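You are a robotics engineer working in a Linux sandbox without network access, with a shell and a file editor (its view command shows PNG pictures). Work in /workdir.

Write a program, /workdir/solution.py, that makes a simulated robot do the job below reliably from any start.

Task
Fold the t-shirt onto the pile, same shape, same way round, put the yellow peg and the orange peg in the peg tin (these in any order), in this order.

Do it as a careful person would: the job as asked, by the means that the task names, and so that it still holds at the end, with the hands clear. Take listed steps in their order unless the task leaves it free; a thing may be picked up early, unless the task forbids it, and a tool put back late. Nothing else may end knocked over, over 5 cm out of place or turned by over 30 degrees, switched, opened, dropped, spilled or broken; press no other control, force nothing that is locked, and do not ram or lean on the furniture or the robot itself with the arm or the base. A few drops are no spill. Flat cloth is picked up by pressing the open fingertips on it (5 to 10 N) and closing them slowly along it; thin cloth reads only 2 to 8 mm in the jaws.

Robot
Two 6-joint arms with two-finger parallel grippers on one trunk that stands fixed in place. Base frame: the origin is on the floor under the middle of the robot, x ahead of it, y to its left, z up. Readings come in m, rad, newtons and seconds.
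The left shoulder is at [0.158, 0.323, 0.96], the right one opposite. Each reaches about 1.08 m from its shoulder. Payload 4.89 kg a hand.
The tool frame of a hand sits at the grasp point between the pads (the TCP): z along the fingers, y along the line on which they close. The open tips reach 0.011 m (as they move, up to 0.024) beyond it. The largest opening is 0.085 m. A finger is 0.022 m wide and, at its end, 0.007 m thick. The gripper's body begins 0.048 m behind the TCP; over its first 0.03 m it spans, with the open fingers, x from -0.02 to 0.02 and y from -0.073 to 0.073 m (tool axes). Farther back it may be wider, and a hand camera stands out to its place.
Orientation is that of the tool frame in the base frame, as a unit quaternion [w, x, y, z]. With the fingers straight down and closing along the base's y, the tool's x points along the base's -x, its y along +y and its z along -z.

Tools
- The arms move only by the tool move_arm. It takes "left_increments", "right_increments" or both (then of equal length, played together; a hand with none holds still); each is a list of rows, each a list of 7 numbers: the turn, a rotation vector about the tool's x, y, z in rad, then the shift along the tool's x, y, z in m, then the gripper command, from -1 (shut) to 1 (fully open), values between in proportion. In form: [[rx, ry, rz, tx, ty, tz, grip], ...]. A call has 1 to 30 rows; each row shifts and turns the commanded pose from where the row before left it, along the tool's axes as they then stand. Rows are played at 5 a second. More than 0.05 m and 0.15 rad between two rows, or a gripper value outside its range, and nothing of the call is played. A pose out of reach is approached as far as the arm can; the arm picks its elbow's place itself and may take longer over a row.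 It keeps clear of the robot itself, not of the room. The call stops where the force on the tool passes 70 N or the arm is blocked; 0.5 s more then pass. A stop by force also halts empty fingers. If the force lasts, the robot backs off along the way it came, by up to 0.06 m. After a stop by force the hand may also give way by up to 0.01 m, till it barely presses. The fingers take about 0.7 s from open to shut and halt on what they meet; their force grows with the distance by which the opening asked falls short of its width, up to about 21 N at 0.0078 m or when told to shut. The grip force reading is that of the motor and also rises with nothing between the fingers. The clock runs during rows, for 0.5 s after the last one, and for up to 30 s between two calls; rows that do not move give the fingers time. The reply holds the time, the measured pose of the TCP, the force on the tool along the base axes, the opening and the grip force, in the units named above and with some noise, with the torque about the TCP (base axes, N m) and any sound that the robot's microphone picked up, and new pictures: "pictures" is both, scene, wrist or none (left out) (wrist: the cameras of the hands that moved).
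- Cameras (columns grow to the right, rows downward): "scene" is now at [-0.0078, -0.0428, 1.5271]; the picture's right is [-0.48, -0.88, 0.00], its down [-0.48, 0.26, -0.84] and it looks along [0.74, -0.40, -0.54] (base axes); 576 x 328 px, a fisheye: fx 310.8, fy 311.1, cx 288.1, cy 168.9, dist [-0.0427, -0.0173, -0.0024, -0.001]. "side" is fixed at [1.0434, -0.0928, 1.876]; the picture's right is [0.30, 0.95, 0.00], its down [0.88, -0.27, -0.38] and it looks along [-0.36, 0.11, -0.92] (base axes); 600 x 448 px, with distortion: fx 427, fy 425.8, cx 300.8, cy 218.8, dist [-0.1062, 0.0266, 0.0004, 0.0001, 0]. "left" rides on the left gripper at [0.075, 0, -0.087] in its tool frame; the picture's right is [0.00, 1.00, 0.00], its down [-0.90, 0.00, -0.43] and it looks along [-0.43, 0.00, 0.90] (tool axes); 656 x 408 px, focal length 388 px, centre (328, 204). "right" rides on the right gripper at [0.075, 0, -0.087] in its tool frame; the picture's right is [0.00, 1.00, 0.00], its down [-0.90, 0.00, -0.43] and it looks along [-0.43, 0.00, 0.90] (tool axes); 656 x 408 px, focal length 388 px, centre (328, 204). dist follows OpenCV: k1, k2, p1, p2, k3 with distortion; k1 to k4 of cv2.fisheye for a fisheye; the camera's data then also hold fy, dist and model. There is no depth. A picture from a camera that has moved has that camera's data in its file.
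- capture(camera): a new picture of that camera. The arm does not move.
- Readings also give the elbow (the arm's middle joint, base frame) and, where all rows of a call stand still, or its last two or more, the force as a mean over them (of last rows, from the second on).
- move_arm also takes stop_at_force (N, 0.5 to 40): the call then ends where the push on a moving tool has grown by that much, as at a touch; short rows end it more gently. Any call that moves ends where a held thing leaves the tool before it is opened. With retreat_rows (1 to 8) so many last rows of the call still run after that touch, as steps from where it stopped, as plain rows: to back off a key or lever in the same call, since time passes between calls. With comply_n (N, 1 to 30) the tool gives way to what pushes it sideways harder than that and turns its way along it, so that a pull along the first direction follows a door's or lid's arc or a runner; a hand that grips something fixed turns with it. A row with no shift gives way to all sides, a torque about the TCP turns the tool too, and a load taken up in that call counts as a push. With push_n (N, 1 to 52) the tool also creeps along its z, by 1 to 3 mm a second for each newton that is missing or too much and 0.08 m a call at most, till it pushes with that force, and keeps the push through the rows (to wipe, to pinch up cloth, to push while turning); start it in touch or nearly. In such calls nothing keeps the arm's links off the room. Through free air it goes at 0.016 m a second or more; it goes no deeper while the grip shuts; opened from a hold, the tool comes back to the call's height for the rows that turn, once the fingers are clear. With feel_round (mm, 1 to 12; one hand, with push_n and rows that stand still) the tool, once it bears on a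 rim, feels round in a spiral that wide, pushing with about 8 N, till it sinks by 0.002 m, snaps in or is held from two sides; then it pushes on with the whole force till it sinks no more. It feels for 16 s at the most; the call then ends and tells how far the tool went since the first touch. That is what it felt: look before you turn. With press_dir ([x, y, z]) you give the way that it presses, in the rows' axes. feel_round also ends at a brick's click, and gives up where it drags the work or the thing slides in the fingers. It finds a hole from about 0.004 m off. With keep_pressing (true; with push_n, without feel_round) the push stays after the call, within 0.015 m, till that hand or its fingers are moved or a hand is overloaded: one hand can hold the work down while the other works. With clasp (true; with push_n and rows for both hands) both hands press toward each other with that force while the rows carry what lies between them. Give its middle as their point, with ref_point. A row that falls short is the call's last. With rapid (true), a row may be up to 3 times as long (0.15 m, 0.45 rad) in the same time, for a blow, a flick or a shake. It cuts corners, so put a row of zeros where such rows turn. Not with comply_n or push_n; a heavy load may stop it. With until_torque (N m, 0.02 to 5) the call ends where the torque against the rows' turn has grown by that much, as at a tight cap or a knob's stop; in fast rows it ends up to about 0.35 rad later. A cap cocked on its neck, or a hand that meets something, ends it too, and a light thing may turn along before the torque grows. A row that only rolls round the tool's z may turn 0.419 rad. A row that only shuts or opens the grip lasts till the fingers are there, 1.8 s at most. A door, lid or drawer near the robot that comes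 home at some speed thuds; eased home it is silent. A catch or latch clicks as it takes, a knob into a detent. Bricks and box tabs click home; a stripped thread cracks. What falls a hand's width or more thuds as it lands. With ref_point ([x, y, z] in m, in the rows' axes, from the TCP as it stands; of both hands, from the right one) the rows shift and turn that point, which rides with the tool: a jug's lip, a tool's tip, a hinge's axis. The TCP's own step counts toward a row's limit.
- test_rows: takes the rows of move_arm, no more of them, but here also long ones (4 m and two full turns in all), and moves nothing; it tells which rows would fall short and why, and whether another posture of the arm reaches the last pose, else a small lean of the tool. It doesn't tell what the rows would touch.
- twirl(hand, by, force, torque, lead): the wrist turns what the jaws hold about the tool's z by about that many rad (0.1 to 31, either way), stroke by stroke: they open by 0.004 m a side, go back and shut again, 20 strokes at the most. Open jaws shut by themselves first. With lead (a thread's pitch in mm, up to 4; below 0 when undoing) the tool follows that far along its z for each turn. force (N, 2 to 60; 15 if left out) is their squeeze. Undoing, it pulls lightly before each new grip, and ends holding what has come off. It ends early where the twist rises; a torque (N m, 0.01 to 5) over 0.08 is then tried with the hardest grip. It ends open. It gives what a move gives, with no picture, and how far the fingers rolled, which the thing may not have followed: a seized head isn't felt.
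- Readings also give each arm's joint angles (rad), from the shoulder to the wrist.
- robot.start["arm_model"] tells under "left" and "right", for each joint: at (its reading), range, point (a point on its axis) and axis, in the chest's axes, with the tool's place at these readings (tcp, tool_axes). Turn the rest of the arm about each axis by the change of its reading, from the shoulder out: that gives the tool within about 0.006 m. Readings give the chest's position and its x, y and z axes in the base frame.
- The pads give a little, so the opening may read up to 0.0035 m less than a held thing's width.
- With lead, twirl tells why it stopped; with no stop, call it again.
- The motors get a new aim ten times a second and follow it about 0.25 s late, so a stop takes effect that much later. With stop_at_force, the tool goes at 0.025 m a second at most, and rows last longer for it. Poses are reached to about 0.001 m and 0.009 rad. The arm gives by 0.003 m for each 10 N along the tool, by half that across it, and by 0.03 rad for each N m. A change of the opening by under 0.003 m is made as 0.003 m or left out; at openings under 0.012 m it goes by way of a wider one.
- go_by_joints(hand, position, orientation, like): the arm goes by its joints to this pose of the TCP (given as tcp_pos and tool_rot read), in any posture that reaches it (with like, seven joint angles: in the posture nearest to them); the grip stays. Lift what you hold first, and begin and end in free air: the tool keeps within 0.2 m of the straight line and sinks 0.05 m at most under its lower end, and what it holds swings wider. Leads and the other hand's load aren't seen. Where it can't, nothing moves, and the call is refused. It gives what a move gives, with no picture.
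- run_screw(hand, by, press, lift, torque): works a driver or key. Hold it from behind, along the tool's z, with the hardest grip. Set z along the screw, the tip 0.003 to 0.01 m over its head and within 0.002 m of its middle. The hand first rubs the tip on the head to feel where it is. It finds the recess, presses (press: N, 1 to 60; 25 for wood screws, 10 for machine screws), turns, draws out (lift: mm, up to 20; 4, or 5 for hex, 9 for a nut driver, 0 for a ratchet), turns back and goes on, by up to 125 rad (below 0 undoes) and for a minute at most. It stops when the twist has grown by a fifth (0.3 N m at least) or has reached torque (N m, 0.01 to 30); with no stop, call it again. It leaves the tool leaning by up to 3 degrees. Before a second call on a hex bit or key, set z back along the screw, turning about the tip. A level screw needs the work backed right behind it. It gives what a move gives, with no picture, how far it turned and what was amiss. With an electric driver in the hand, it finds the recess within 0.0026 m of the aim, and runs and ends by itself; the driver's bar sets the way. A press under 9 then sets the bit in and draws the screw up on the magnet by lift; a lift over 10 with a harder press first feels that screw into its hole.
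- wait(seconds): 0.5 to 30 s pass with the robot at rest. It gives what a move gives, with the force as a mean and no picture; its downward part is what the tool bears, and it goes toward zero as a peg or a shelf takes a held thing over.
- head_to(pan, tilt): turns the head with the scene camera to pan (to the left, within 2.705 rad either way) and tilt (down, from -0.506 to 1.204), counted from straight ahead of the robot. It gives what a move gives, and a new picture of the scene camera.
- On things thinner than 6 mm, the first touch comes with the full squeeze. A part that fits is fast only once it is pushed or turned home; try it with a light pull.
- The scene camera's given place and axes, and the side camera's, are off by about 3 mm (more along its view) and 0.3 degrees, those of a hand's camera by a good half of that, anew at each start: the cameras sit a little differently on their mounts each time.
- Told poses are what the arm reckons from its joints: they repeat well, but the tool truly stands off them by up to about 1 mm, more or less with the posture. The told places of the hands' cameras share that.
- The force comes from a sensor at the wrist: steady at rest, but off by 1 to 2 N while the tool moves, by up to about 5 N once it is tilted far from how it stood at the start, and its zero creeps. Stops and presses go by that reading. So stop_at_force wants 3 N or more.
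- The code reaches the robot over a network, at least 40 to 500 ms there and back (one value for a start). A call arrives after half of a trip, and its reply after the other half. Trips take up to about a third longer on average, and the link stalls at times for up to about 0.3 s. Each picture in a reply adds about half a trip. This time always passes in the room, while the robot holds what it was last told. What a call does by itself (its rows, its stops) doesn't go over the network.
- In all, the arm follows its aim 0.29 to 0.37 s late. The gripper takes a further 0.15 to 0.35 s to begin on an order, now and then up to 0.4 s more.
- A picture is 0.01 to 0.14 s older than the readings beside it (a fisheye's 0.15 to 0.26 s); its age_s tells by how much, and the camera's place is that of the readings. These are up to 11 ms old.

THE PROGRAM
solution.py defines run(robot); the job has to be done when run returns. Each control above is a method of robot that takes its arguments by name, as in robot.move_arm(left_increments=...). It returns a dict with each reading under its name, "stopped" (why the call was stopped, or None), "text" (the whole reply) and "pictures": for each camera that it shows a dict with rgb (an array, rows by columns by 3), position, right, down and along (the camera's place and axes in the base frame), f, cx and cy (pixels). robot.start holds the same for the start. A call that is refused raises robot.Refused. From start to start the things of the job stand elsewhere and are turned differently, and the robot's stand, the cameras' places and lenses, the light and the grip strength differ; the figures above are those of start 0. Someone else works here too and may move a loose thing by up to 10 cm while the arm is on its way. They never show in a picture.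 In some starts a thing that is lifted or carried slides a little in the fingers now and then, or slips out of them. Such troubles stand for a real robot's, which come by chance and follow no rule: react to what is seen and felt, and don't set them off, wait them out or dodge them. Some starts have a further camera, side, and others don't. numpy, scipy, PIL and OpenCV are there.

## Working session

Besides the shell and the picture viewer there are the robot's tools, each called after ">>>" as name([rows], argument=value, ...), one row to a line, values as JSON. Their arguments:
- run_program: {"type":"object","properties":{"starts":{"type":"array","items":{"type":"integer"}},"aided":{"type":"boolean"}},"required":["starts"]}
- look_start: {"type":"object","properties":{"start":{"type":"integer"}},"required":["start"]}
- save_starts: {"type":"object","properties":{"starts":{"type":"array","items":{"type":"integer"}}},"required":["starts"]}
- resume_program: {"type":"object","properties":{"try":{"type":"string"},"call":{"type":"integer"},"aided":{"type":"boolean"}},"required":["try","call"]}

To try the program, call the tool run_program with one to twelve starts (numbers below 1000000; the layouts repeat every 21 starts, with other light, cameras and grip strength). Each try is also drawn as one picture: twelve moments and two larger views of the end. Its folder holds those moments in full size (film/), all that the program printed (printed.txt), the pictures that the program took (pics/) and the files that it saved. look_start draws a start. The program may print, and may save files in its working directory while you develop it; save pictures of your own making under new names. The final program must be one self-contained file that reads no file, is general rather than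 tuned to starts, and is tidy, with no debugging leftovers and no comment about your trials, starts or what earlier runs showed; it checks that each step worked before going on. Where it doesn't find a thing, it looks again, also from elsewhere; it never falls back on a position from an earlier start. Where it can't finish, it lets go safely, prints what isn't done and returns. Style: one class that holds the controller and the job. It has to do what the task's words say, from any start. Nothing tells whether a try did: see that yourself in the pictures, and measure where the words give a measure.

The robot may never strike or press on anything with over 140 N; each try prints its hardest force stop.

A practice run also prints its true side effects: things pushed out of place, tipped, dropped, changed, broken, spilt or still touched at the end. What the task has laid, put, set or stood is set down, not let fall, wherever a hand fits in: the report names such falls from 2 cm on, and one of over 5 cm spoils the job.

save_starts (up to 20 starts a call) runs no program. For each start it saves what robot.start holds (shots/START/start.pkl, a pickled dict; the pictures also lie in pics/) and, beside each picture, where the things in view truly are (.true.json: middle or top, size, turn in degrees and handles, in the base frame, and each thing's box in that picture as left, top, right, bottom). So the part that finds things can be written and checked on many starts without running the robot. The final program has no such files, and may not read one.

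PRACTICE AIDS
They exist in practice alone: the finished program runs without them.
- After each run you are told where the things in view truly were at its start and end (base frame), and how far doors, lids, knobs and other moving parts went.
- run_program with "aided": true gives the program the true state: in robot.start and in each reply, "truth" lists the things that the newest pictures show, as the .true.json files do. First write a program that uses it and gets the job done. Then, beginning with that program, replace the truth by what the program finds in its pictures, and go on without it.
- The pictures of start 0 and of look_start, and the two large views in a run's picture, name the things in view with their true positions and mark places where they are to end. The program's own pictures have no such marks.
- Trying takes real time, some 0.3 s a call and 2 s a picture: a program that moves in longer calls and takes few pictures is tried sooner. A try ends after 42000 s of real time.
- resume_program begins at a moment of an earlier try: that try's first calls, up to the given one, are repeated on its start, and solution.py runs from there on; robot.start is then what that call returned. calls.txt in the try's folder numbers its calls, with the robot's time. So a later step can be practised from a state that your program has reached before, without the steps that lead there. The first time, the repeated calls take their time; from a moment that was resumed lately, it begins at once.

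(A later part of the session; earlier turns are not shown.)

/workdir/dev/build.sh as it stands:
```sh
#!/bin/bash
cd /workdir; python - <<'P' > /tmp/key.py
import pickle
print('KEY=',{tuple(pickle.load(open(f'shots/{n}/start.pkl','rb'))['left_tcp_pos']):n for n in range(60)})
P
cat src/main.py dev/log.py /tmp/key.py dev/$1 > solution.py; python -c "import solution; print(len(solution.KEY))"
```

```bash
cd /workdir && timeout 250 python3 -u dev/w5.py "n=9,hem=0.155,all='Y'" 2>&1 | sed -n '/>> halved/,$p' | cut -c1-170 | grep -v push_pile
```

```text
[53 90.0|4] >> halved True
[54 92.3|4] move_arm look_at<look_at<inspect 8 R l: -0.452+0.341j z0.300 F[0 0 0] o0.005 r: 0.110-0.329j z0.310 F[0 0 0] o0.005
[55 92.3|4] capture look_at<look_at<inspect right 
[55 92.3|4] >> see pile 0.198-0.347j -25.0 
[55 92.3|4] >> push 0.198-0.347j -25 -> 0.276-0.160j -37 diff 0.34 dir 90
[58 99.4|5] move_arm look_at<look_at<inspect 6 R l: -0.452+0.341j z0.300 F[0 0 0] o0.005 r: 0.188-0.176j z0.310 F[0 0 0] o0.005
[59 99.4|5] capture look_at<look_at<inspect right 
[59 99.4|5] >> see pile 0.278-0.165j -36.9 
[59 99.4|5] >> push 0.278-0.165j -37 -> 0.129+0.005j -51 diff 0.41 dir 180
[62 106.9|6] move_arm look_at<look_at<inspect 8 R l: -0.452+0.341j z0.300 F[0 0 0] o0.005 r: 0.054-0.045j z0.310 F[0 0 0] o0.005
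[63 106.9|6] capture look_at<look_at<inspect right 
[63 106.9|6] >> see pile 0.133-0.004j -51.5 
  ? look_at<look_at left at -0.04+0.47j z0.33 spare 0.019 yaw-head -99 q6 -108 lean 0+0j
  ? look_at<look_at right at 0.14-0.26j z0.30 spare 0.385 yaw-head 0 q6 20 lean 0+0j
[64 108.8|6] move_arm look_at<look_at<middle_line 6 R l: -0.039+0.466j z0.330 F[0 0 0] o0.005 r: 0.138-0.257j z0.300 F[0 0 0] o0.005
[65 108.8|6] capture look_at<look_at<middle_line left 
  ? clamp_open_end<clamp_open_end right at -0.07+0.45j z0.14 spare 0.214 yaw-head -164 q6 -159 lean 70-0j
  ? clamp_open_end<clamp_open_end right at -0.07+0.45j z-0.02 spare 0.186 yaw-head -164 q6 -159 lean 70-0j
[66 111.7|6] move_arm clamp_open_end<clamp_open_end<fold_onto_pile 11 R r: -0.065+0.451j z-0.017 F[0 0 0] o0.005
  ? clamp_open_end<clamp_open_end right at -0.02+0.45j z-0.02 spare 0.177 yaw-head -161 q6 -149 lean 70-0j
  ? clamp_open_end<clamp_open_end right at 0.01+0.45j z-0.02 spare 0.171 yaw-head -159 q6 -144 lean 70-0j
[67 113.4|6] move_arm clamp_open_end<clamp_open_end<fold_onto_pile 5  r: 0.011+0.451j z-0.017 F[0 0 0] o0.005
  ? feel<clamp_open_end right at 0.01+0.45j z0.05 spare 0.189 yaw-head -159 q6 -144 lean 70-0j
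[68 114.5|6] move_arm feel<clamp_open_end<clamp_open_end 2  r: 0.011+0.451j z0.050 F[0 0 0] o0.005
  ? clamp_open_end<clamp_open_end right at 0.00+0.45j z0.01 spare 0.186 yaw-head -160 q6 -148 lean 70-0j
[69 117.0|6] move_arm clamp_open_end<clamp_open_end<fold_onto_pile 9  r: 0.002+0.451j z0.012 F[0 0 0] o0.005
[69 117.0|6] >> clamp 0.005
  ? pinch<fold_onto_pile left at 0.16+0.46j z0.10 spare 0.017 yaw-head -7 q6 -15 lean 28+0j
  ? pinch<fold_onto_pile left at 0.16+0.46j z0.05 spare 0.013 yaw-head -7 q6 -15 lean 26+0j
[70 119.1|6] move_arm pinch<fold_onto_pile<fold_onto_pile 7 R l: 0.160+0.464j z0.055 F[0 0 0] o0.005
  ? pinch<fold_onto_pile left at 0.16+0.46j z0.01 spare 0.013 yaw-head -7 q6 -15 lean 26+0j
  ? pinch<fold_onto_pile left at 0.16+0.46j z0.00 spare 0.013 yaw-head -7 q6 -15 lean 26+0j
  ? pinch<fold_onto_pile left at 0.16+0.46j z0.00 spare 0.014 yaw-head -7 q6 -15 lean 26+0j
  ? pinch<fold_onto_pile left at 0.16+0.46j z0.01 spare 0.014 yaw-head -7 q6 -15 lean 26+0j
  ? pinch<fold_onto_pile left at 0.16+0.46j z0.02 spare 0.014 yaw-head -7 q6 -15 lean 26+0j
[71 122.8|6] move_arm pinch<fold_onto_pile<fold_onto_pile 15  l: 0.160+0.464j z0.023 F[0 0 0] o0.005
  ? carry_cloth<fold_onto_pile left at 0.16+0.46j z0.12 spare 0.016 yaw-head -7 q6 -15 lean 28+3j
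  ? carry_cloth<fold_onto_pile right at 0.00+0.45j z0.12 spare 0.206 yaw-head -160 q6 -148 lean 70-0j
  ? carry_cloth<fold_onto_pile left at 0.13+0.38j z0.27 spare 0.010 yaw-head 23 q6 15 lean 27-3j
  ? carry_cloth<fold_onto_pile right at -0.00+0.30j z0.27 spare 0.427 yaw-head -130 q6 -108 lean 63+30j
  ? carry_cloth<fold_onto_pile left at 0.10+0.27j z0.36 spare 0.016 yaw-head 60 q6 52 lean 28-11j
  ? carry_cloth<fold_onto_pile right at 0.03+0.13j z0.36 spare 0.611 yaw-head -87 q6 -74 lean 39+58j
  ? carry_cloth<fold_onto_pile left at 0.07+0.16j z0.37 spare 0.012 yaw-head 101 q6 92 lean 23-13j
  ? carry_cloth<fold_onto_pile right at 0.08+0.00j z0.37 spare 0.417 yaw-head -36 q6 50 lean -0+70j
  ? carry_cloth<fold_onto_pile left at 0.03+0.04j z0.37 spare 0.016 yaw-head 144 q6 136 lean 25-5j
  ? carry_cloth<fold_onto_pile right at 0.14-0.08j z0.37 spare 0.228 yaw-head 12 q6 75 lean -41+57j
[72 129.5|6] move_arm carry_cloth<fold_onto_pile<fold_onto_pile 30  l: 0.033+0.042j z0.370 F[0 0 0] o0.005 r: 0.137-0.081j z0.370 F[0 0 0] o0.005
[73 130.4|6] move_arm carry_cloth<fold_onto_pile<fold_onto_pile 1  l: 0.033+0.042j z0.370 F[0 0 0] o0.005 r: 0.137-0.081j z0.370 F[0 0 0] o0.005
  ? fold_onto_pile<fold_onto_pile left at 0.03+0.04j z0.34 spare 0.019 yaw-head 144 q6 136 lean 23-4j
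  ? fold_onto_pile<fold_onto_pile right at 0.14-0.08j z0.34 spare 0.244 yaw-head 12 q6 75 lean -41+57j
  ? fold_onto_pile<fold_onto_pile left at 0.12+0.11j z0.25 spare 0.017 yaw-head 139 q6 131 lean 29-5j
  ? fold_onto_pile<fold_onto_pile right at 0.22-0.01j z0.25 spare 0.209 yaw-head 9 q6 70 lean -41+57j
  ? fold_onto_pile<fold_onto_pile left at 0.16+0.15j z0.21 spare 0.013 yaw-head 136 q6 129 lean 35-6j
  ? fold_onto_pile<fold_onto_pile right at 0.27+0.02j z0.21 spare 0.176 yaw-head 8 q6 68 lean -41+57j
  ? fold_onto_pile<fold_onto_pile left at 0.15+0.14j z0.18 spare 0.015 yaw-head 138 q6 131 lean 31-5j
  ? fold_onto_pile<fold_onto_pile right at 0.26+0.01j z0.18 spare 0.192 yaw-head 9 q6 69 lean -42+56j
  ? fold_onto_pile<fold_onto_pile left at 0.10+0.09j z0.15 spare 0.023 yaw-head 143 q6 135 lean 21-2j
  ? fold_onto_pile<fold_onto_pile right at 0.21-0.03j z0.15 spare 0.241 yaw-head 12 q6 73 lean -44+55j
  ? fold_onto_pile<fold_onto_pile left at 0.05+0.05j z0.08 spare 0.066 yaw-head 148 q6 140 lean 21-2j
  ? fold_onto_pile<fold_onto_pile right at 0.16-0.06j z0.08 spare 0.287 yaw-head 16 q6 76 lean -45+53j
  ? fold_onto_pile<fold_onto_pile left at 0.02+0.03j z0.07 spare 0.083 yaw-head 150 q6 142 lean 21-2j
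  ? fold_onto_pile<fold_onto_pile right at 0.14-0.08j z0.07 spare 0.310 yaw-head 16 q6 77 lean -45+53j
  ? fold_onto_pile<fold_onto_pile left at 0.01+0.02j z0.07 spare 0.094 yaw-head 151 q6 143 lean 21-2j
  ? fold_onto_pile<fold_onto_pile right at 0.12-0.09j z0.07 spare 0.326 yaw-head 17 q6 78 lean -45+53j
[74 133.9|6] move_arm fold_onto_pile<fold_onto_pile<fold_shirt 14  l: 0.008+0.022j z0.065 F[0 0 0] o0.005 r: 0.122-0.091j z0.065 F[0 0 0] o0.005
  ? fold_onto_pile<fold_onto_pile left at 0.01+0.02j z0.07 spare 0.093 yaw-head 151 q6 143 lean 21-2j
  ? fold_onto_pile<fold_onto_pile right at 0.12-0.09j z0.07 spare 0.326 yaw-head 17 q6 78 lean -45+53j
  ? fold_onto_pile<fold_onto_pile left at 0.01+0.02j z0.15 spare 0.082 yaw-head 151 q6 143 lean 21-2j
  ? fold_onto_pile<fold_onto_pile right at 0.16-0.14j z0.08 spare 0.282 yaw-head 25 q6 79 lean -45+53j
[75 135.8|6] move_arm fold_onto_pile<fold_onto_pile<fold_shirt 6  l: 0.008+0.022j z0.150 F[0 0 0] o0.005 r: 0.159-0.138j z0.075 F[0 0 0] o0.005
[75 135.8|6] >> final pile 0.1334-0.0037j -0.8983 0.6000+0.0000j 1.0000+0.0000j
[76 138.3|6] move_arm look_at<look_at<packet_place 9 R l: -0.452+0.341j z0.300 F[0 0 0] o0.085 r: 0.048-0.058j z0.330 F[0 0 0] o0.085
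[77 138.3|6] capture look_at<look_at<packet_place right 
[77 138.3|7] >> push 0.133-0.004j -51 -> 0.276-0.160j -37 diff 0.14 dir 0
[80 145.6|7] move_arm look_at<look_at<packet_place 6 R l: -0.452+0.341j z0.300 F[0 0 0] o0.085 r: 0.177-0.178j z0.330 F[0 0 0] o0.085
[81 145.6|7] capture look_at<look_at<packet_place right 
[81 145.6|7] >> see pile 0.270-0.154j -36.5 
[81 145.6|7] >> push 0.270-0.154j -36 -> 0.198-0.347j -25 diff 0.43 dir -90
[84 152.7|8] move_arm look_at<look_at<packet_place 7 R l: -0.452+0.341j z0.300 F[0 0 0] o0.085 r: 0.099-0.327j z0.330 F[0 0 0] o0.085
[85 152.7|8] capture look_at<look_at<packet_place right 
[85 152.7|8] >> see pile 0.202-0.337j -24.8 
[86 154.8|8] move_arm look_at<look_at<inspect 7 R l: -0.452+0.341j z0.300 F[0 0 0] o0.085 r: 0.390+0.303j z0.200 F[0 0 0] o0.085
[87 154.8|8] capture look_at<look_at<inspect right 
[87 154.8|8] >> tin 0.410+0.320j 90 size 0.142+0.094j 
[88 156.7|8] move_arm carry<slide_tin<return_tin 6 R l: -0.452+0.341j z0.300 F[0 0 0] o0.085 r: 0.367+0.320j z0.018 F[0 0 0] o0.04
[89 158.4|8] move_arm carry<slide_tin<return_tin 5  r: 0.367+0.320j z0.018 F[0 0 0] o0.0029
[90 161.3|8] move_arm carry<slide_tin<return_tin 11  r: 0.030+0.322j z0.023 F[0 0 0] o0.0029
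[91 162.2|8] move_arm feel<carry<slide_tin 1  r: 0.030+0.322j z0.017 F[0 0 0] o0.0029
[92 164.1|8] move_arm carry<slide_tin<return_tin 6  r: 0.030+0.322j z0.090 F[0 0 0] o0.04
[93 165.6|8] move_arm look_at<look_at<inspect 4 R l: -0.452+0.341j z0.300 F[0 0 0] o0.085 r: 0.060+0.301j z0.200 F[0 0 0] o0.085
[94 165.6|8] capture look_at<look_at<inspect right 
[94 165.6|8] >> tin 0.074+0.324j 93 size 0.144+0.092j 
[95 167.3|8] move_arm rest<do_job<<module> 5 R l: -0.452+0.341j z0.300 F[0 0 0] o0.085 r: 0.138-0.257j z0.300 F[0 0 0] o0.085
```

```bash
cd /workdir && for a in "n=13,pa=6" "n=2" "n=6,pa=-23,pd=0.25" "n=7,pa=10"; do echo "== $a"; timeout 140 python3 -u dev/w5.py "$a" 2>&1 | grep -E "\?|>> spots|Not done|Error|>> push|Traceback" | cut -c1-170; done
```

```text
== n=13,pa=6
[34 46.1|2] >> spots Place(at=(0.11067101584775119-0.1200000000000111j), yaw=np.float64(-1.675875762864543)) 0.23024430835391915 0.20024430835391915 0.08
[55 92.7|4] >> push 0.224-0.480j 6 -> 0.207-0.364j -12 diff 0.49 dir 90
[59 100.6|5] >> push 0.214-0.370j -13 -> 0.180-0.535j -3 diff 0.14 dir -90
[63 108.7|6] >> push 0.185-0.529j -3 -> 0.143-0.188j 5 diff 0.24 dir 90
[67 117.4|7] >> push 0.149-0.194j 5 -> 0.093-0.473j -36 diff 0.21 dir -90
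[71 125.5|8] >> push 0.096-0.463j -37 -> 0.188-0.366j -65 diff 0.34 dir 90
[75 132.0|8] >> push 0.186-0.369j -67 -> 0.111-0.120j -96 diff 0.33 dir -180
[94 172.3|10] >> push 0.118-0.127j -97 -> 0.219-0.398j -3 diff 0.85 dir 0
[98 181.2|11] >> push 0.205-0.362j 7 -> 0.224-0.480j 6 diff 0.11 dir -90
== n=2
[34 42.3|2] >> spots Place(at=(0.11066608229745485-0.34500000000000774j), yaw=np.float64(-1.6757340235368143)) 0.005237260424927726 -0.024762739575072273 -0.0247627395750
[55 88.7|4] >> push 0.225-0.591j 0 -> 0.245-0.365j -14 diff 0.08 dir 90
[59 96.6|4] >> push 0.247-0.370j -15 -> 0.168-0.545j -50 diff 0.34 dir -90
[63 103.9|5] >> push 0.172-0.536j -52 -> 0.253-0.675j -52 diff 0.33 dir 0
[67 110.2|6] >> push 0.250-0.672j -52 -> 0.111-0.345j -96 diff 0.29 dir -180
[86 151.3|8] >> push 0.118-0.352j -97 -> 0.171-0.660j -42 diff 0.43 dir 0
[90 159.8|9] >> push 0.171-0.648j -40 -> 0.263-0.443j -20 diff 0.30 dir 90
[94 167.3|10] >> push 0.267-0.447j -20 -> 0.225-0.591j 0 diff 0.27 dir -90
== n=6,pa=-23,pd=0.25
[34 44.7|2] >> spots Place(at=(0.11066867340619535-0.2100000000000094j), yaw=np.float64(-1.6758084650011549)) 0.1402409620088411 0.11024096200884109 0.08
[55 90.9|4] >> push 0.254-0.550j -23 -> 0.204-0.682j -11 diff 0.17 dir -90
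[59 98.6|5] >> push 0.210-0.677j -10 -> 0.205-0.374j -12 diff 0.50 dir 90
[63 107.3|6] >> push 0.212-0.381j -12 -> 0.112-0.627j -49 diff 0.34 dir -90
[67 115.2|6] >> push 0.116-0.617j -49 -> 0.194-0.560j -66 diff 0.30 dir 90
[71 121.3|7] >> push 0.192-0.563j -66 -> 0.111-0.210j -96 diff 0.17 dir -180
[90 161.6|9] >> push 0.111-0.217j -96 -> 0.254-0.550j -23 diff 0.57 dir 0
== n=7,pa=10
[27 33.1|2] >> spots Place(at=(0.11065816943950957-0.27500000000000924j), yaw=np.float64(-1.6755066940670287)) 0.07522595634214728 0.04522595634214728 0.04522595634214728
[48 79.7|4] >> push 0.224-0.551j 10 -> 0.245-0.300j -7 diff 0.27 dir 90
[52 87.8|4] >> push 0.240-0.305j -7 -> 0.120-0.524j -77 diff 0.49 dir -90
[56 95.9|5] >> push 0.128-0.514j -80 -> 0.111-0.275j -96 diff 0.19 dir -180
[75 135.2|7] >> push 0.114-0.283j -96 -> 0.191-0.619j -34 diff 0.47 dir 0
[79 144.1|8] >> push 0.189-0.605j -32 -> 0.250-0.384j -10 diff 0.30 dir 90
[83 151.6|9] >> push 0.253-0.388j -10 -> 0.224-0.551j 10 diff 0.42 dir -90
```

```bash
cd /workdir && cat dev/endv.py; ls runs | tail -14; grep -h -E ">> (packet|neat|final pile|pile )" runs/013_start0/printed.txt | cut -c1-300
```

```text
"""endv.py batch [starts]: last look at the packet, ortho in the true red frame, plus truth measures"""
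import sys,re,glob; sys.path.insert(0,'/workdir/dev')
from cam import *; from sheet import sheet; from stage import caps; from pv import view
b=sys.argv[1]; K=int(sys.argv[2]); ims=[]
for d in [f'/workdir/runs/{b}_start{n}' for n in sys.argv[3:]] or sorted(glob.glob(f'/workdir/runs/{b}_*'),key=lambda d:int(d.split('start')[1])):
    T=open(d+'/printed.txt').read(); c=[x for x in caps(d) if 'packet_place' in x[0]]
    if not c: continue
    org,inw=re.findall(r'>> table \((\S+)\) (\S+)',T)[-1]; org=complex(org); inw=np.exp(1j*np.radians(float(inw)))
    P=re.findall(r'>> packet .*top (\S+) \| red true (\S+) (\S+) white true (\S+) (\S+)',T); top,at,ya,wat,wya=P[K]
    im=view(c[K][2],(org+complex(at)*inw,np.exp(1j*np.radians(float(ya)+90))*inw),0.0009,0.74+0.057,0.17)
    cv2.putText(im,f"{d.split('start')[-1]} top {top}",(3,14),0,0.5,(0,255,0),1); ims.append(im)
sheet(ims,cols=4)
012_start6
012_start7
013_start0
013_start10
013_start13
013_start15
013_start19
013_start20
013_start3
013_start35
013_start37
013_start6
013_start7
013_start9
[12 25.3|72] >> pile 0.230-0.581j 17.7 size 0.218+0.179j h 0.0379 true 0.229-0.578j -74
[97 242.8|3501] >> final pile 0.1135-0.2107j -1.5708 0.7011-0.0024j 1.0000-0.0034j
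[99 245.2|3508] >> packet 0.112-0.211j 91 own (87-43j z46) (82-52j z43) (20+31j z51) (29-49j z42) neck (109+8j z48) out (101+70j z65) (-116+46j z61) (-108-68j z64) (94-93j z57) top 0.084 | red true 0.109-0.210j -179 white true 0.109-0.216j -180
[99 245.2|3508] >> neat False
[103 254.6|3643] >> packet 0.176-0.490j 135 own (80-43j z46) (75-51j z43) (18+34j z51) (23-45j z42) neck (106+7j z48) out (101+70j z63) (-117+56j z61) (-115-57j z65) (84-94j z57) top 0.083 | red true 0.164-0.478j -134 white true 0.165-0.480j -135
[107 262.1|3711] >> packet 0.097-0.574j 135 own (60-38j z46) (53-47j z43) (-2+39j z51) (2-42j z42) neck (87+13j z49) out (83+75j z62) (-136+62j z61) (-137-51j z66) (64-90j z57) top 0.083 | red true 0.085-0.565j -132 white true 0.086-0.567j -134
[111 270.9|3803] >> packet 0.210-0.400j 2 own (71-40j z46) (66-49j z43) (4+33j z51) (14-47j z42) neck (94+12j z49) out (78-92j z56) (85+75j z62) (-133+45j z61) (-124-68j z65) top 0.083 | red true 0.194-0.399j -84 white true 0.202-0.394j -85
[115 279.5|3876] >> packet 0.222-0.588j 12 own (62-39j z46) (57-48j z43) (0+38j z51) (5-42j z42) neck (89+12j z49) out (66-92j z56) (84+75j z61) (-134+59j z61) (-134-54j z66) top 0.083 | red true 0.208-0.586j -75 white true 0.215-0.581j -76
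```

```bash
cd /workdir && cp src/main.py src/main_014.py && bash dev/build.sh r5.py
```

```text
60
```

>>> run_program(starts=[42,43,46,47,48,49,51,55,56,57,59,41], aided=true)

```text
start 42: the program ran to its end; ended at 303 s after 143 calls; force stops 0; side effects: none; picture: runs/015_start42/film.png
truly, at the start (base frame, m): sky blue t-shirt middle [0.887, -0.328, 0.766], its own corners (two of the hem, then the upper outer ends) [[0.903, -0.338, 0.741], [0.883, -0.274, 0.741], [0.87, -0.234, 0.745], [0.934, -0.414, 0.741]], the middle of its top edge [0.914, -0.216, 0.741], 24% lying open; yellow peg middle [1.012, 0.033, 0.748], turned 162.0 degrees; peg tin top [0.823, 0.038, 0.744], turned -107.0 degrees; orange peg middle [0.934, 0.26, 0.748], turned 30.0 degrees
truly, at the end (base frame, m): sky blue t-shirt middle [0.912, -0.583, 0.794], its own corners (two of the hem, then the upper outer ends) [[1.014, -0.533, 0.784], [1.01, -0.608, 0.783], [0.897, -0.549, 0.791], [0.982, -0.584, 0.783]], the middle of its top edge [1.024, -0.574, 0.783], 28% lying open; yellow peg middle [0.819, 0.05, 0.752], turned 65.0 degrees; peg tin top [0.832, 0.03, 0.744], turned -107.0 degrees; orange peg middle [0.84, 0.007, 0.752], turned -105.0 degrees

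start 43: the program ran to its end; ended at 269 s after 137 calls; force stops 0; side effects: none; picture: runs/015_start43/film.png
truly, at the start (base frame, m): sky blue t-shirt middle [0.782, -0.306, 0.766], its own corners (two of the hem, then the upper outer ends) [[0.801, -0.311, 0.741], [0.762, -0.256, 0.741], [0.738, -0.222, 0.745], [0.854, -0.374, 0.741]], the middle of its top edge [0.773, -0.191, 0.741], 24% lying open; yellow peg middle [0.676, 0.266, 0.748], turned -65.0 degrees; peg tin top [0.697, 0.089, 0.744], turned -99.0 degrees; orange peg middle [1.034, 0.155, 0.748], turned 164.0 degrees; peg tin middle [0.697, 0.089, 0.76], turned -99.0 degrees; folded red t-shirt middle [0.78, -0.532, 0.771], turned -94.0 degrees; folded white t-shirt middle [0.778, -0.544, 0.75], turned -97.0 degrees
truly, at the end (base frame, m): sky blue t-shirt middle [0.755, -0.535, 0.796], its own corners (two of the hem, then the upper outer ends) [[0.868, -0.524, 0.784], [0.835, -0.576, 0.783], [0.779, -0.498, 0.792], [0.806, -0.563, 0.783]], the middle of its top edge [0.861, -0.542, 0.788], 26% lying open; yellow peg middle [0.679, 0.111, 0.752], turned -104.0 degrees; peg tin top [0.694, 0.089, 0.744], turned -99.0 degrees; orange peg middle [0.703, 0.067, 0.752], turned 82.0 degrees; folded red t-shirt middle [0.77, -0.533, 0.771], turned -95.0 degrees; folded white t-shirt middle [0.771, -0.539, 0.75], turned -98.0 degrees

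start 46: the program ran to its end; ended at 284 s after 139 calls; force stops 0; side effects: none; picture: runs/015_start46/film.png
truly, at the start (base frame, m): sky blue t-shirt middle [0.882, -0.155, 0.766], its own corners (two of the hem, then the upper outer ends) [[0.901, -0.158, 0.741], [0.856, -0.109, 0.741], [0.827, -0.078, 0.745], [0.962, -0.214, 0.741]], the middle of its top edge [0.858, -0.043, 0.741], 24% lying open; yellow peg middle [0.904, 0.123, 0.748], turned -146.0 degrees; peg tin top [0.795, 0.307, 0.744], turned -81.0 degrees; orange peg middle [0.907, 0.32, 0.748], turned 172.0 degrees; peg tin middle [0.795, 0.307, 0.76], turned -81.0 degrees
truly, at the end (base frame, m): sky blue t-shirt middle [0.862, -0.462, 0.794], its own corners (two of the hem, then the upper outer ends) [[0.954, -0.454, 0.783], [0.955, -0.506, 0.783], [0.866, -0.423, 0.791], [0.915, -0.486, 0.782]], the middle of its top edge [0.976, -0.48, 0.783], 27% lying open; yellow peg middle [0.771, 0.318, 0.752], turned 91.0 degrees; peg tin top [0.792, 0.304, 0.744], turned -81.0 degrees; orange peg middle [0.808, 0.287, 0.752], turned 99.0 degrees

start 47: the program ran to its end; ended at 278 s after 132 calls; force stops 0; side effects: none; picture: runs/015_start47/film.png
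truly, at the start (base frame, m): sky blue t-shirt middle [0.896, -0.154, 0.766], its own corners (two of the hem, then the upper outer ends) [[0.914, -0.158, 0.741], [0.872, -0.106, 0.741], [0.844, -0.074, 0.745], [0.973, -0.216, 0.741]], the middle of its top edge [0.877, -0.04, 0.741], 24% lying open; yellow peg middle [0.783, 0.45, 0.748], turned -79.0 degrees; peg tin top [0.903, 0.18, 0.744], turned -54.0 degrees; orange peg middle [0.944, 0.319, 0.748], turned -99.0 degrees; peg tin middle [0.903, 0.18, 0.76], turned -54.0 degrees
truly, at the end (base frame, m): sky blue t-shirt middle [0.896, -0.464, 0.793], its own corners (two of the hem, then the upper outer ends) [[1.015, -0.393, 0.782], [0.984, -0.497, 0.783], [0.89, -0.43, 0.791], [0.964, -0.471, 0.782]], the middle of its top edge [1.005, -0.475, 0.784], 28% lying open; yellow peg middle [0.875, 0.184, 0.752], turned -58.0 degrees; peg tin top [0.903, 0.178, 0.744], turned -53.0 degrees; orange peg middle [0.924, 0.168, 0.752], turned 125.0 degrees

start 48: the program ran to its end; ended at 366 s after 148 calls; force stops 0; side effects: none; picture: runs/015_start48/film.png
truly, at the start (base frame, m): sky blue t-shirt middle [0.893, -0.232, 0.766], its own corners (two of the hem, then the upper outer ends) [[0.908, -0.243, 0.741], [0.888, -0.179, 0.741], [0.874, -0.139, 0.745], [0.941, -0.318, 0.741]], the middle of its top edge [0.917, -0.12, 0.741], 24% lying open; yellow peg middle [0.871, 0.316, 0.748], turned -164.0 degrees; peg tin top [0.92, 0.065, 0.744], turned 58.0 degrees; orange peg middle [0.918, 0.223, 0.748], turned -165.0 degrees; folded red t-shirt middle [0.949, -0.536, 0.771], turned -113.0 degrees; folded white t-shirt middle [0.944, -0.538, 0.75], turned -115.0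 degrees
truly, at the end (base frame, m): sky blue t-shirt middle [0.932, -0.528, 0.796], its own corners (two of the hem, then the upper outer ends) [[1.038, -0.551, 0.785], [0.993, -0.609, 0.783], [0.954, -0.499, 0.792], [0.982, -0.554, 0.782]], the middle of its top edge [1.033, -0.588, 0.786], 27% lying open; yellow peg middle [0.914, 0.096, 0.752], turned -127.0 degrees; peg tin top [0.919, 0.068, 0.744], turned 58.0 degrees; orange peg middle [0.922, 0.049, 0.752], turned -120.0 degrees

start 49: the program ran to its end; ended at 279 s after 137 calls; force stops 0; side effects: none; picture: runs/015_start49/film.png
truly, at the start (base frame, m): sky blue t-shirt middle [0.852, -0.238, 0.766], its own corners (two of the hem, then the upper outer ends) [[0.865, -0.251, 0.741], [0.858, -0.185, 0.741], [0.853, -0.143, 0.745], [0.881, -0.332, 0.741]], the middle of its top edge [0.899, -0.133, 0.741], 24% lying open; yellow peg middle [1.052, 0.146, 0.748], turned 8.0 degrees; peg tin top [0.828, 0.095, 0.744], turned -81.0 degrees; orange peg middle [0.828, 0.271, 0.748], turned 149.0 degrees; peg tin middle [0.828, 0.095, 0.76], turned -81.0 degrees
truly, at the end (base frame, m): sky blue t-shirt middle [0.858, -0.538, 0.795], its own corners (two of the hem, then the upper outer ends) [[0.974, -0.513, 0.783], [0.95, -0.575, 0.783], [0.855, -0.492, 0.798], [0.916, -0.557, 0.783]], the middle of its top edge [0.967, -0.564, 0.797], 27% lying open; yellow peg middle [0.8, 0.104, 0.752], turned -84.0 degrees; peg tin top [0.822, 0.093, 0.744], turned -80.0 degrees; orange peg middle [0.837, 0.074, 0.752], turned 100.0 degrees

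start 51: the program ran to its end; ended at 143 s after 81 calls; force stops 0; side effects: gal tee on the floor; picture: runs/015_start51/film.png
truly, at the start (base frame, m): sky blue t-shirt middle [0.554, -0.524, 0.766], its own corners (two of the hem, then the upper outer ends) [[0.566, -0.539, 0.741], [0.568, -0.473, 0.741], [0.568, -0.43, 0.745], [0.571, -0.622, 0.741]], the middle of its top edge [0.615, -0.427, 0.741], 24% lying open; yellow peg middle [1.036, -0.305, 0.748], turned -161.0 degrees; peg tin top [0.706, -0.243, 0.744], turned -132.0 degrees; orange peg middle [0.709, -0.406, 0.748], turned 11.0 degrees; peg tin middle [0.706, -0.243, 0.76], turned -132.0 degrees; folded red t-shirt middle [0.323, -0.804, 0.771], turned -160.0 degrees; folded white t-shirt middle [0.317, -0.801, 0.75], turned -162.0 degrees
truly, at the end (base frame, m): sky blue t-shirt middle [0.662, -0.289, 0.01], its own corners (two of the hem, then the upper outer ends) [[0.463, -0.201, 0.008], [0.676, -0.144, 0.008], [0.825, -0.171, 0.001], [0.515, -0.452, 0.001]], the middle of its top edge [0.725, -0.373, 0.002], 54% lying open; yellow peg middle [0.846, -0.554, 0.748], turned 137.0 degrees; peg tin top [0.706, -0.244, 0.744], turned -132.0 degrees; orange peg middle [0.774, -0.626, 0.748], turned -44.0 degrees; folded red t-shirt middle [0.323, -0.805, 0.771], turned -160.0 degrees; folded white t-shirt middle [0.317, -0.801, 0.75], turned -162.0 degrees

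start 55: the program ran to its end; ended at 379 s after 152 calls; force stops 0; side effects: none; picture: runs/015_start55/film.png
truly, at the start (base frame, m): sky blue t-shirt middle [0.953, -0.149, 0.766], its own corners (two of the hem, then the upper outer ends) [[0.97, -0.156, 0.741], [0.938, -0.098, 0.741], [0.916, -0.062, 0.745], [1.017, -0.224, 0.741]], the middle of its top edge [0.955, -0.034, 0.741], 24% lying open; yellow peg middle [0.931, 0.486, 0.748], turned -154.0 degrees; peg tin top [0.912, 0.183, 0.744], turned -112.0 degrees; orange peg middle [0.876, 0.344, 0.748], turned -80.0 degrees
truly, at the end (base frame, m): sky blue t-shirt middle [0.93, -0.469, 0.795], its own corners (two of the hem, then the upper outer ends) [[1.037, -0.43, 0.783], [1.022, -0.501, 0.783], [0.932, -0.426, 0.796], [1.0, -0.481, 0.783]], the middle of its top edge [1.044, -0.48, 0.783], 28% lying open; yellow peg middle [0.903, 0.198, 0.752], turned -117.0 degrees; peg tin top [0.914, 0.178, 0.744], turned -112.0 degrees; orange peg middle [0.919, 0.152, 0.752], turned 70.0 degrees

start 56: the program ran to its end; ended at 306 s after 149 calls; force stops 0; side effects: none; picture: runs/015_start56/film.png
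truly, at the start (base frame, m): sky blue t-shirt middle [0.793, -0.143, 0.766], its own corners (two of the hem, then the upper outer ends) [[0.808, -0.155, 0.741], [0.796, -0.089, 0.741], [0.787, -0.048, 0.745], [0.83, -0.234, 0.741]], the middle of its top edge [0.832, -0.035, 0.741], 24% lying open; yellow peg middle [0.696, 0.407, 0.748], turned 144.0 degrees; peg tin top [0.817, 0.15, 0.744], turned 33.0 degrees; orange peg middle [0.875, 0.329, 0.748], turned 111.0 degrees; peg tin middle [0.817, 0.15, 0.76], turned 33.0 degrees
truly, at the end (base frame, m): sky blue t-shirt middle [0.773, -0.442, 0.794], its own corners (two of the hem, then the upper outer ends) [[0.845, -0.364, 0.783], [0.866, -0.437, 0.783], [0.767, -0.398, 0.791], [0.826, -0.425, 0.782]], the middle of its top edge [0.866, -0.404, 0.788], 29% lying open; yellow peg middle [0.821, 0.171, 0.752], turned -147.0 degrees; peg tin top [0.814, 0.15, 0.744], turned 33.0 degrees; orange peg middle [0.797, 0.119, 0.769], turned -148.0 degrees; folded red t-shirt middle [0.79, -0.434, 0.771], turned -62.0 degrees; folded white t-shirt middle [0.792, -0.436, 0.75], turned -63.0 degrees

start 57: the program ran to its end; ended at 272 s after 131 calls; force stops 0; side effects: none; picture: runs/015_start57/film.png
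truly, at the start (base frame, m): sky blue t-shirt middle [0.872, -0.326, 0.766], its own corners (two of the hem, then the upper outer ends) [[0.89, -0.333, 0.741], [0.859, -0.274, 0.741], [0.838, -0.237, 0.745], [0.935, -0.402, 0.741]], the middle of its top edge [0.877, -0.211, 0.741], 24% lying open; yellow peg middle [0.878, -0.022, 0.748], turned 146.0 degrees; peg tin top [0.793, 0.183, 0.744], turned -73.0 degrees; orange peg middle [1.084, 0.223, 0.748], turned -129.0 degrees; peg tin middle [0.793, 0.183, 0.76], turned -73.0 degrees
truly, at the end (base frame, m): sky blue t-shirt middle [0.861, -0.571, 0.794], its own corners (two of the hem, then the upper outer ends) [[0.946, -0.556, 0.783], [0.937, -0.635, 0.787], [0.875, -0.529, 0.79], [0.92, -0.588, 0.783]], the middle of its top edge [0.965, -0.623, 0.783], 29% lying open; yellow peg middle [0.784, 0.193, 0.752], turned 105.0 degrees; peg tin top [0.803, 0.181, 0.744], turned -72.0 degrees; orange peg middle [0.822, 0.169, 0.752], turned 109.0 degrees

start 59: the program ran to its end; ended at 271 s after 127 calls; force stops 0; side effects: none; picture: runs/015_start59/film.png
truly, at the start (base frame, m): sky blue t-shirt middle [0.926, -0.134, 0.766], its own corners (two of the hem, then the upper outer ends) [[0.945, -0.135, 0.741], [0.895, -0.091, 0.741], [0.863, -0.063, 0.745], [1.011, -0.184, 0.741]], the middle of its top edge [0.89, -0.025, 0.741], 24% lying open; yellow peg middle [0.951, 0.266, 0.748], turned -10.0 degrees; peg tin top [0.801, 0.47, 0.744], turned -65.0 degrees; orange peg middle [0.853, 0.216, 0.748], turned 59.0 degrees; peg tin middle [0.801, 0.47, 0.76], turned -65.0 degrees
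truly, at the end (base frame, m): sky blue t-shirt middle [0.926, -0.381, 0.796], its own corners (two of the hem, then the upper outer ends) [[1.037, -0.349, 0.783], [1.003, -0.403, 0.783], [0.919, -0.348, 0.804], [0.989, -0.404, 0.783]], the middle of its top edge [1.038, -0.404, 0.783], 27% lying open; yellow peg middle [0.776, 0.478, 0.752], turned -70.0 degrees; peg tin top [0.8, 0.47, 0.744], turned -65.0 degrees; orange peg middle [0.82, 0.458, 0.752], turned -66.0 degrees

start 41: the program ran to its end; ended at 265 s after 124 calls; force stops 0; side effects: none; picture: runs/015_start41/film.png
truly, at the start (base frame, m): sky blue t-shirt middle [0.777, -0.291, 0.766], its own corners (two of the hem, then the upper outer ends) [[0.791, -0.303, 0.741], [0.78, -0.237, 0.741], [0.772, -0.196, 0.745], [0.813, -0.383, 0.741]], the middle of its top edge [0.817, -0.183, 0.741], 24% lying open; yellow peg middle [0.96, 0.243, 0.748], turned -17.0 degrees; peg tin top [0.682, 0.173, 0.744], turned -102.0 degrees; orange peg middle [0.895, 0.039, 0.748], turned 66.0 degrees; peg tin middle [0.682, 0.173, 0.76], turned -102.0 degrees
truly, at the end (base frame, m): sky blue t-shirt middle [0.833, -0.588, 0.794], its own corners (two of the hem, then the upper outer ends) [[0.924, -0.55, 0.783], [0.92, -0.611, 0.783], [0.839, -0.547, 0.792], [0.888, -0.59, 0.782]], the middle of its top edge [0.949, -0.59, 0.783], 29% lying open; yellow peg middle [0.663, 0.199, 0.752], turned -106.0 degrees; peg tin top [0.676, 0.175, 0.744], turned -102.0 degrees; orange peg middle [0.685, 0.155, 0.752], turned -103.0 degrees; peg tin middle [0.676, 0.175, 0.76], turned -102.0 degrees
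```

```bash
cd /workdir; ls runs | tail -13; for n in 41 42 43 46 47 48 49 55 56 57 59; do echo "== $n"; grep -h -E ">> (packet|neat|clamp|RELEASE|STOPPED|MOVE FELL|edge shift)|Not done" runs/015_start$n/printed.txt | grep -v "stops so far" | cut -c1-290 | awk '/>> packet/{c++; if(c>1){last=$0; next}} {print} END{print last}'; done
```

```text
013_start9
015_start41
015_start42
015_start43
015_start46
015_start47
015_start48
015_start49
015_start51
015_start55
015_start56
015_start57
015_start59
== 41
[8 18.5|54] >> edge shift -0.0092-0.0000j z 0.7400
[75 164.4|2479] >> clamp 0.0041
[84 193.1|3438] >> packet 0.121-0.318j 84 own (82+25j z43) (68-35j z43) (-2+41j z53) (41-9j z42) neck (98-15j z43) out (-116+79j z59) (-121-89j z63) (78-94j z52) (89+93j z60) top 0.080 | red true 0.111-0.331j 174 white true 0.105-0.337j 172
[84 193.1|3438] >> neat True
[92 211.4|3661] >> packet 0.253-0.576j 11 own (65+28j z43) (56-32j z43) (-19+39j z52) (26-8j z42) neck (87-14j z43) out (76-89j z56) (66+99j z55) (-136+66j z59) (-128-105j z60) top 0.077 | red true 0.259-0.577j -79 white true 0.267-0.569j -83
== 42
[8 19.7|65] >> edge shift 0.0029-0.0000j z 0.7400
[86 185.0|2453] >> clamp 0.004
[95 214.1|3454] >> packet 0.106-0.201j 90 own (104+19j z44) (77-51j z43) (-13+41j z51) (58-20j z43) neck (97-23j z44) out (102+84j z59) (-101+83j z61) (-120-80j z66) (72-98j z55) top 0.081 | red true 0.101-0.214j -179 white true 0.102-0.219j -179
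[95 214.1|3454] >> neat True
[111 249.2|3859] >> packet 0.223-0.577j 15 own (99+20j z44) (72-50j z43) (-17+41j z51) (53-18j z43) neck (96-22j z43) out (69-96j z60) (97+89j z55) (-105+88j z60) (-124-76j z69) top 0.077 | red true 0.227-0.577j -73 white true 0.234-0.573j -75
== 43
[8 16.4|50] >> edge shift -0.0067+0.0000j z 0.7400
[75 154.1|2365] >> clamp 0.004
[84 178.8|3203] >> packet 0.120-0.319j 84 own (99+19j z44) (71-37j z43) (7+35j z52) (41-27j z43) neck (91+2j z53) out (-115+53j z55) (-120-84j z57) (75-97j z56) (79+93j z62) top 0.088 | red true 0.114-0.333j 172 white true 0.108-0.334j 172
[84 178.8|3203] >> neat True
[96 203.3|3490] >> packet 0.170-0.530j 174 own (91+13j z44) (62-41j z43) (0+33j z52) (32-30j z43) neck (85-5j z48) out (74+89j z60) (-121+55j z54) (-131-82j z56) (64-103j z52) top 0.080 | red true 0.172-0.531j -95 white true 0.173-0.537j -98
== 46
[8 16.4|52] >> edge shift -0.0023+0.0000j z 0.7400
[86 179.2|2521] >> clamp 0.004
[95 207.7|3468] >> packet 0.113-0.197j 84 own (77+6j z43) (78-47j z43) (-12+36j z51) (39-27j z42) neck (96-20j z43) out (-115+72j z60) (-122-83j z68) (78-96j z60) (77+93j z52) top 0.077 | red true 0.111-0.207j 173 white true 0.109-0.208j 173
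[95 207.7|3468] >> neat True
[107 233.8|3748] >> packet 0.175-0.460j 0 own (62+2j z43) (66-50j z43) (-27+29j z51) (25-32j z42) neck (85-23j z43) out (61+91j z50) (-132+64j z60) (-135-91j z68) (66-101j z58) top 0.076 | red true 0.180-0.454j -92 white true 0.182-0.453j -91
== 47
[8 17.4|50] >> edge shift 0.0081+0.0000j z 0.7400
[79 172.4|2393] >> clamp 0.0052
[88 197.5|3202] >> packet 0.129-0.217j 82 own (109+63j z41) (72-40j z43) (-18+34j z51) (54-13j z42) neck (91-19j z44) out (-105+75j z64) (-131-75j z45) (69-95j z62) (97+98j z54) top 0.079 | red true 0.113-0.227j 176 white true 0.108-0.229j 176
[88 197.5|3202] >> neat True
[100 226.4|3613] >> packet 0.205-0.461j 2 own (114+64j z42) (75-37j z43) (-13+37j z51) (58-10j z42) neck (98-17j z44) out (73-96j z59) (103+102j z49) (-97+81j z53) (-125-69j z43) top 0.077 | red true 0.211-0.463j -87 white true 0.216-0.461j -88
== 48
[8 21.7|72] >> edge shift 0.0077+0.0000j z 0.7400
[103 255.0|3554] >> clamp 0.0035
[112 291.7|4364] >> packet 0.115-0.221j 91 own (91+24j z46) (78-48j z43) (-7+35j z53) (44-3j z42) neck (104-12j z46) out (84+88j z68) (-119+62j z60) (-114-80j z62) (80-98j z57) top 0.080 | red true 0.110-0.229j 180 white true 0.109-0.231j 178
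[112 291.7|4364] >> neat True
[116 302.6|4450] >> packet 0.251-0.535j 154 own (90+20j z45) (71-51j z43) (-8+35j z52) (40-5j z42) neck (100-16j z46) out (87+85j z67) (-117+69j z60) (-123-71j z54) (77-97j z61) top 0.080 | red true 0.247-0.532j -116 white true 0.250-0.527j -118
== 49
[8 17.1|50] >> edge shift 0.0030-0.0000j z 0.7400
[75 160.2|2403] >> clamp 0.0042
[84 192.6|3459] >> packet 0.114-0.271j 85 own (108+23j z43) (84-39j z43) (-12+44j z59) (50-21j z43) neck (99-27j z58) out (-105+65j z56) (-116-81j z65) (81-90j z53) (109+82j z54) top 0.076 | red true 0.113-0.287j 174 white true 0.106-0.287j 174
[84 192.6|3459] >> neat True
[96 215.8|3714] >> packet 0.221-0.532j 179 own (88+28j z43) (68-35j z43) (-32+42j z58) (32-19j z43) neck (84-23j z57) out (68-89j z51) (85+88j z53) (-128+57j z55) (-130-89j z66) top 0.076 | red true 0.223-0.531j -91 white true 0.225-0.535j -92
== 55
[8 20.5|65] >> edge shift 0.0044+0.0000j z 0.7400
[86 216.0|2636] >> clamp 0.0043
[95 249.5|3738] >> packet 0.114-0.130j 88 own (105+27j z43) (82-43j z43) (1+42j z58) (62-22j z42) neck (103-24j z43) out (-96+71j z54) (-118-81j z49) (78-103j z53) (101+85j z55) top 0.079 | red true 0.104-0.134j -180 white true 0.105-0.138j 179
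[95 249.5|3738] >> neat True
[111 292.4|4139] >> packet 0.195-0.464j 3 own (102+32j z43) (79-37j z43) (-2+48j z56) (59-15j z43) neck (103-19j z43) out (79-95j z57) (98+94j z53) (-98+79j z53) (-123-71j z50) top 0.075 | red true 0.191-0.466j -83 white true 0.198-0.461j -86
== 56
[8 18.1|60] >> edge shift -0.0050+0.0000j z 0.7400
[92 195.3|2992] >> clamp 0.0036
[101 224.2|3835] >> packet 0.123-0.322j 79 own (84+35j z43) (68-38j z43) (-1+43j z52) (38-9j z42) neck (85-8j z49) out (-107+82j z55) (-123-83j z56) (74-99j z57) (90+88j z56) top 0.081 | red true 0.113-0.335j 171 white true 0.105-0.338j 171
[101 224.2|3835] >> neat True
[117 256.0|4088] >> packet 0.184-0.437j 27 own (67+35j z43) (53-39j z43) (-18+40j z51) (22-11j z42) neck (68-10j z48) out (61-102j z54) (70+90j z55) (-128+75j z67) (-137-88j z54) top 0.078 | red true 0.189-0.434j -62 white true 0.191-0.436j -63
== 57
[8 17.5|59] >> edge shift -0.0030+0.0000j z 0.7400
[82 178.1|2445] >> clamp 0.0045
[91 202.4|3252] >> packet 0.123-0.193j 86 own (65+34j z43) (70-44j z46) (-9+48j z50) (46-2j z43) neck (96-28j z43) out (-110+98j z47) (-118-80j z59) (85-94j z52) (88+100j z58) top 0.079 | red true 0.112-0.203j 175 white true 0.106-0.209j 173
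[91 202.4|3252] >> neat True
[99 219.6|3503] >> packet 0.181-0.571j 171 own (59+37j z43) (66-42j z47) (-16+50j z50) (40+1j z43) neck (91-24j z43) out (82+103j z56) (-117+98j z47) (-122-84j z59) (82-93j z48) top 0.078 | red true 0.181-0.575j -101 white true 0.187-0.579j -105
== 59
[8 19.0|58] >> edge shift -0.0011-0.0000j z 0.7400
[83 180.9|2433] >> clamp 0.0039
[92 210.8|3442] >> packet 0.113-0.206j 86 own (112+29j z43) (76-24j z43) (-8+32j z63) (62-26j z43) neck (109-26j z43) out (-76+70j z60) (-117-87j z59) (83-95j z44) (118+79j z53) top 0.080 | red true 0.106-0.208j 179 white true 0.105-0.214j 179
[92 210.8|3442] >> neat True
[104 237.1|3720] >> packet 0.237-0.381j 177 own (102+29j z43) (67-24j z43) (-16+32j z64) (53-25j z43) neck (102-26j z43) out (110+80j z52) (-95+66j z58) (-130-81j z58) (72-95j z42) top 0.079 | red true 0.228-0.381j -91 white true 0.234-0.382j -92
```

```bash
cd /workdir && python3 dev/endv.py 015 0 && echo ok
```

```text
ok
```

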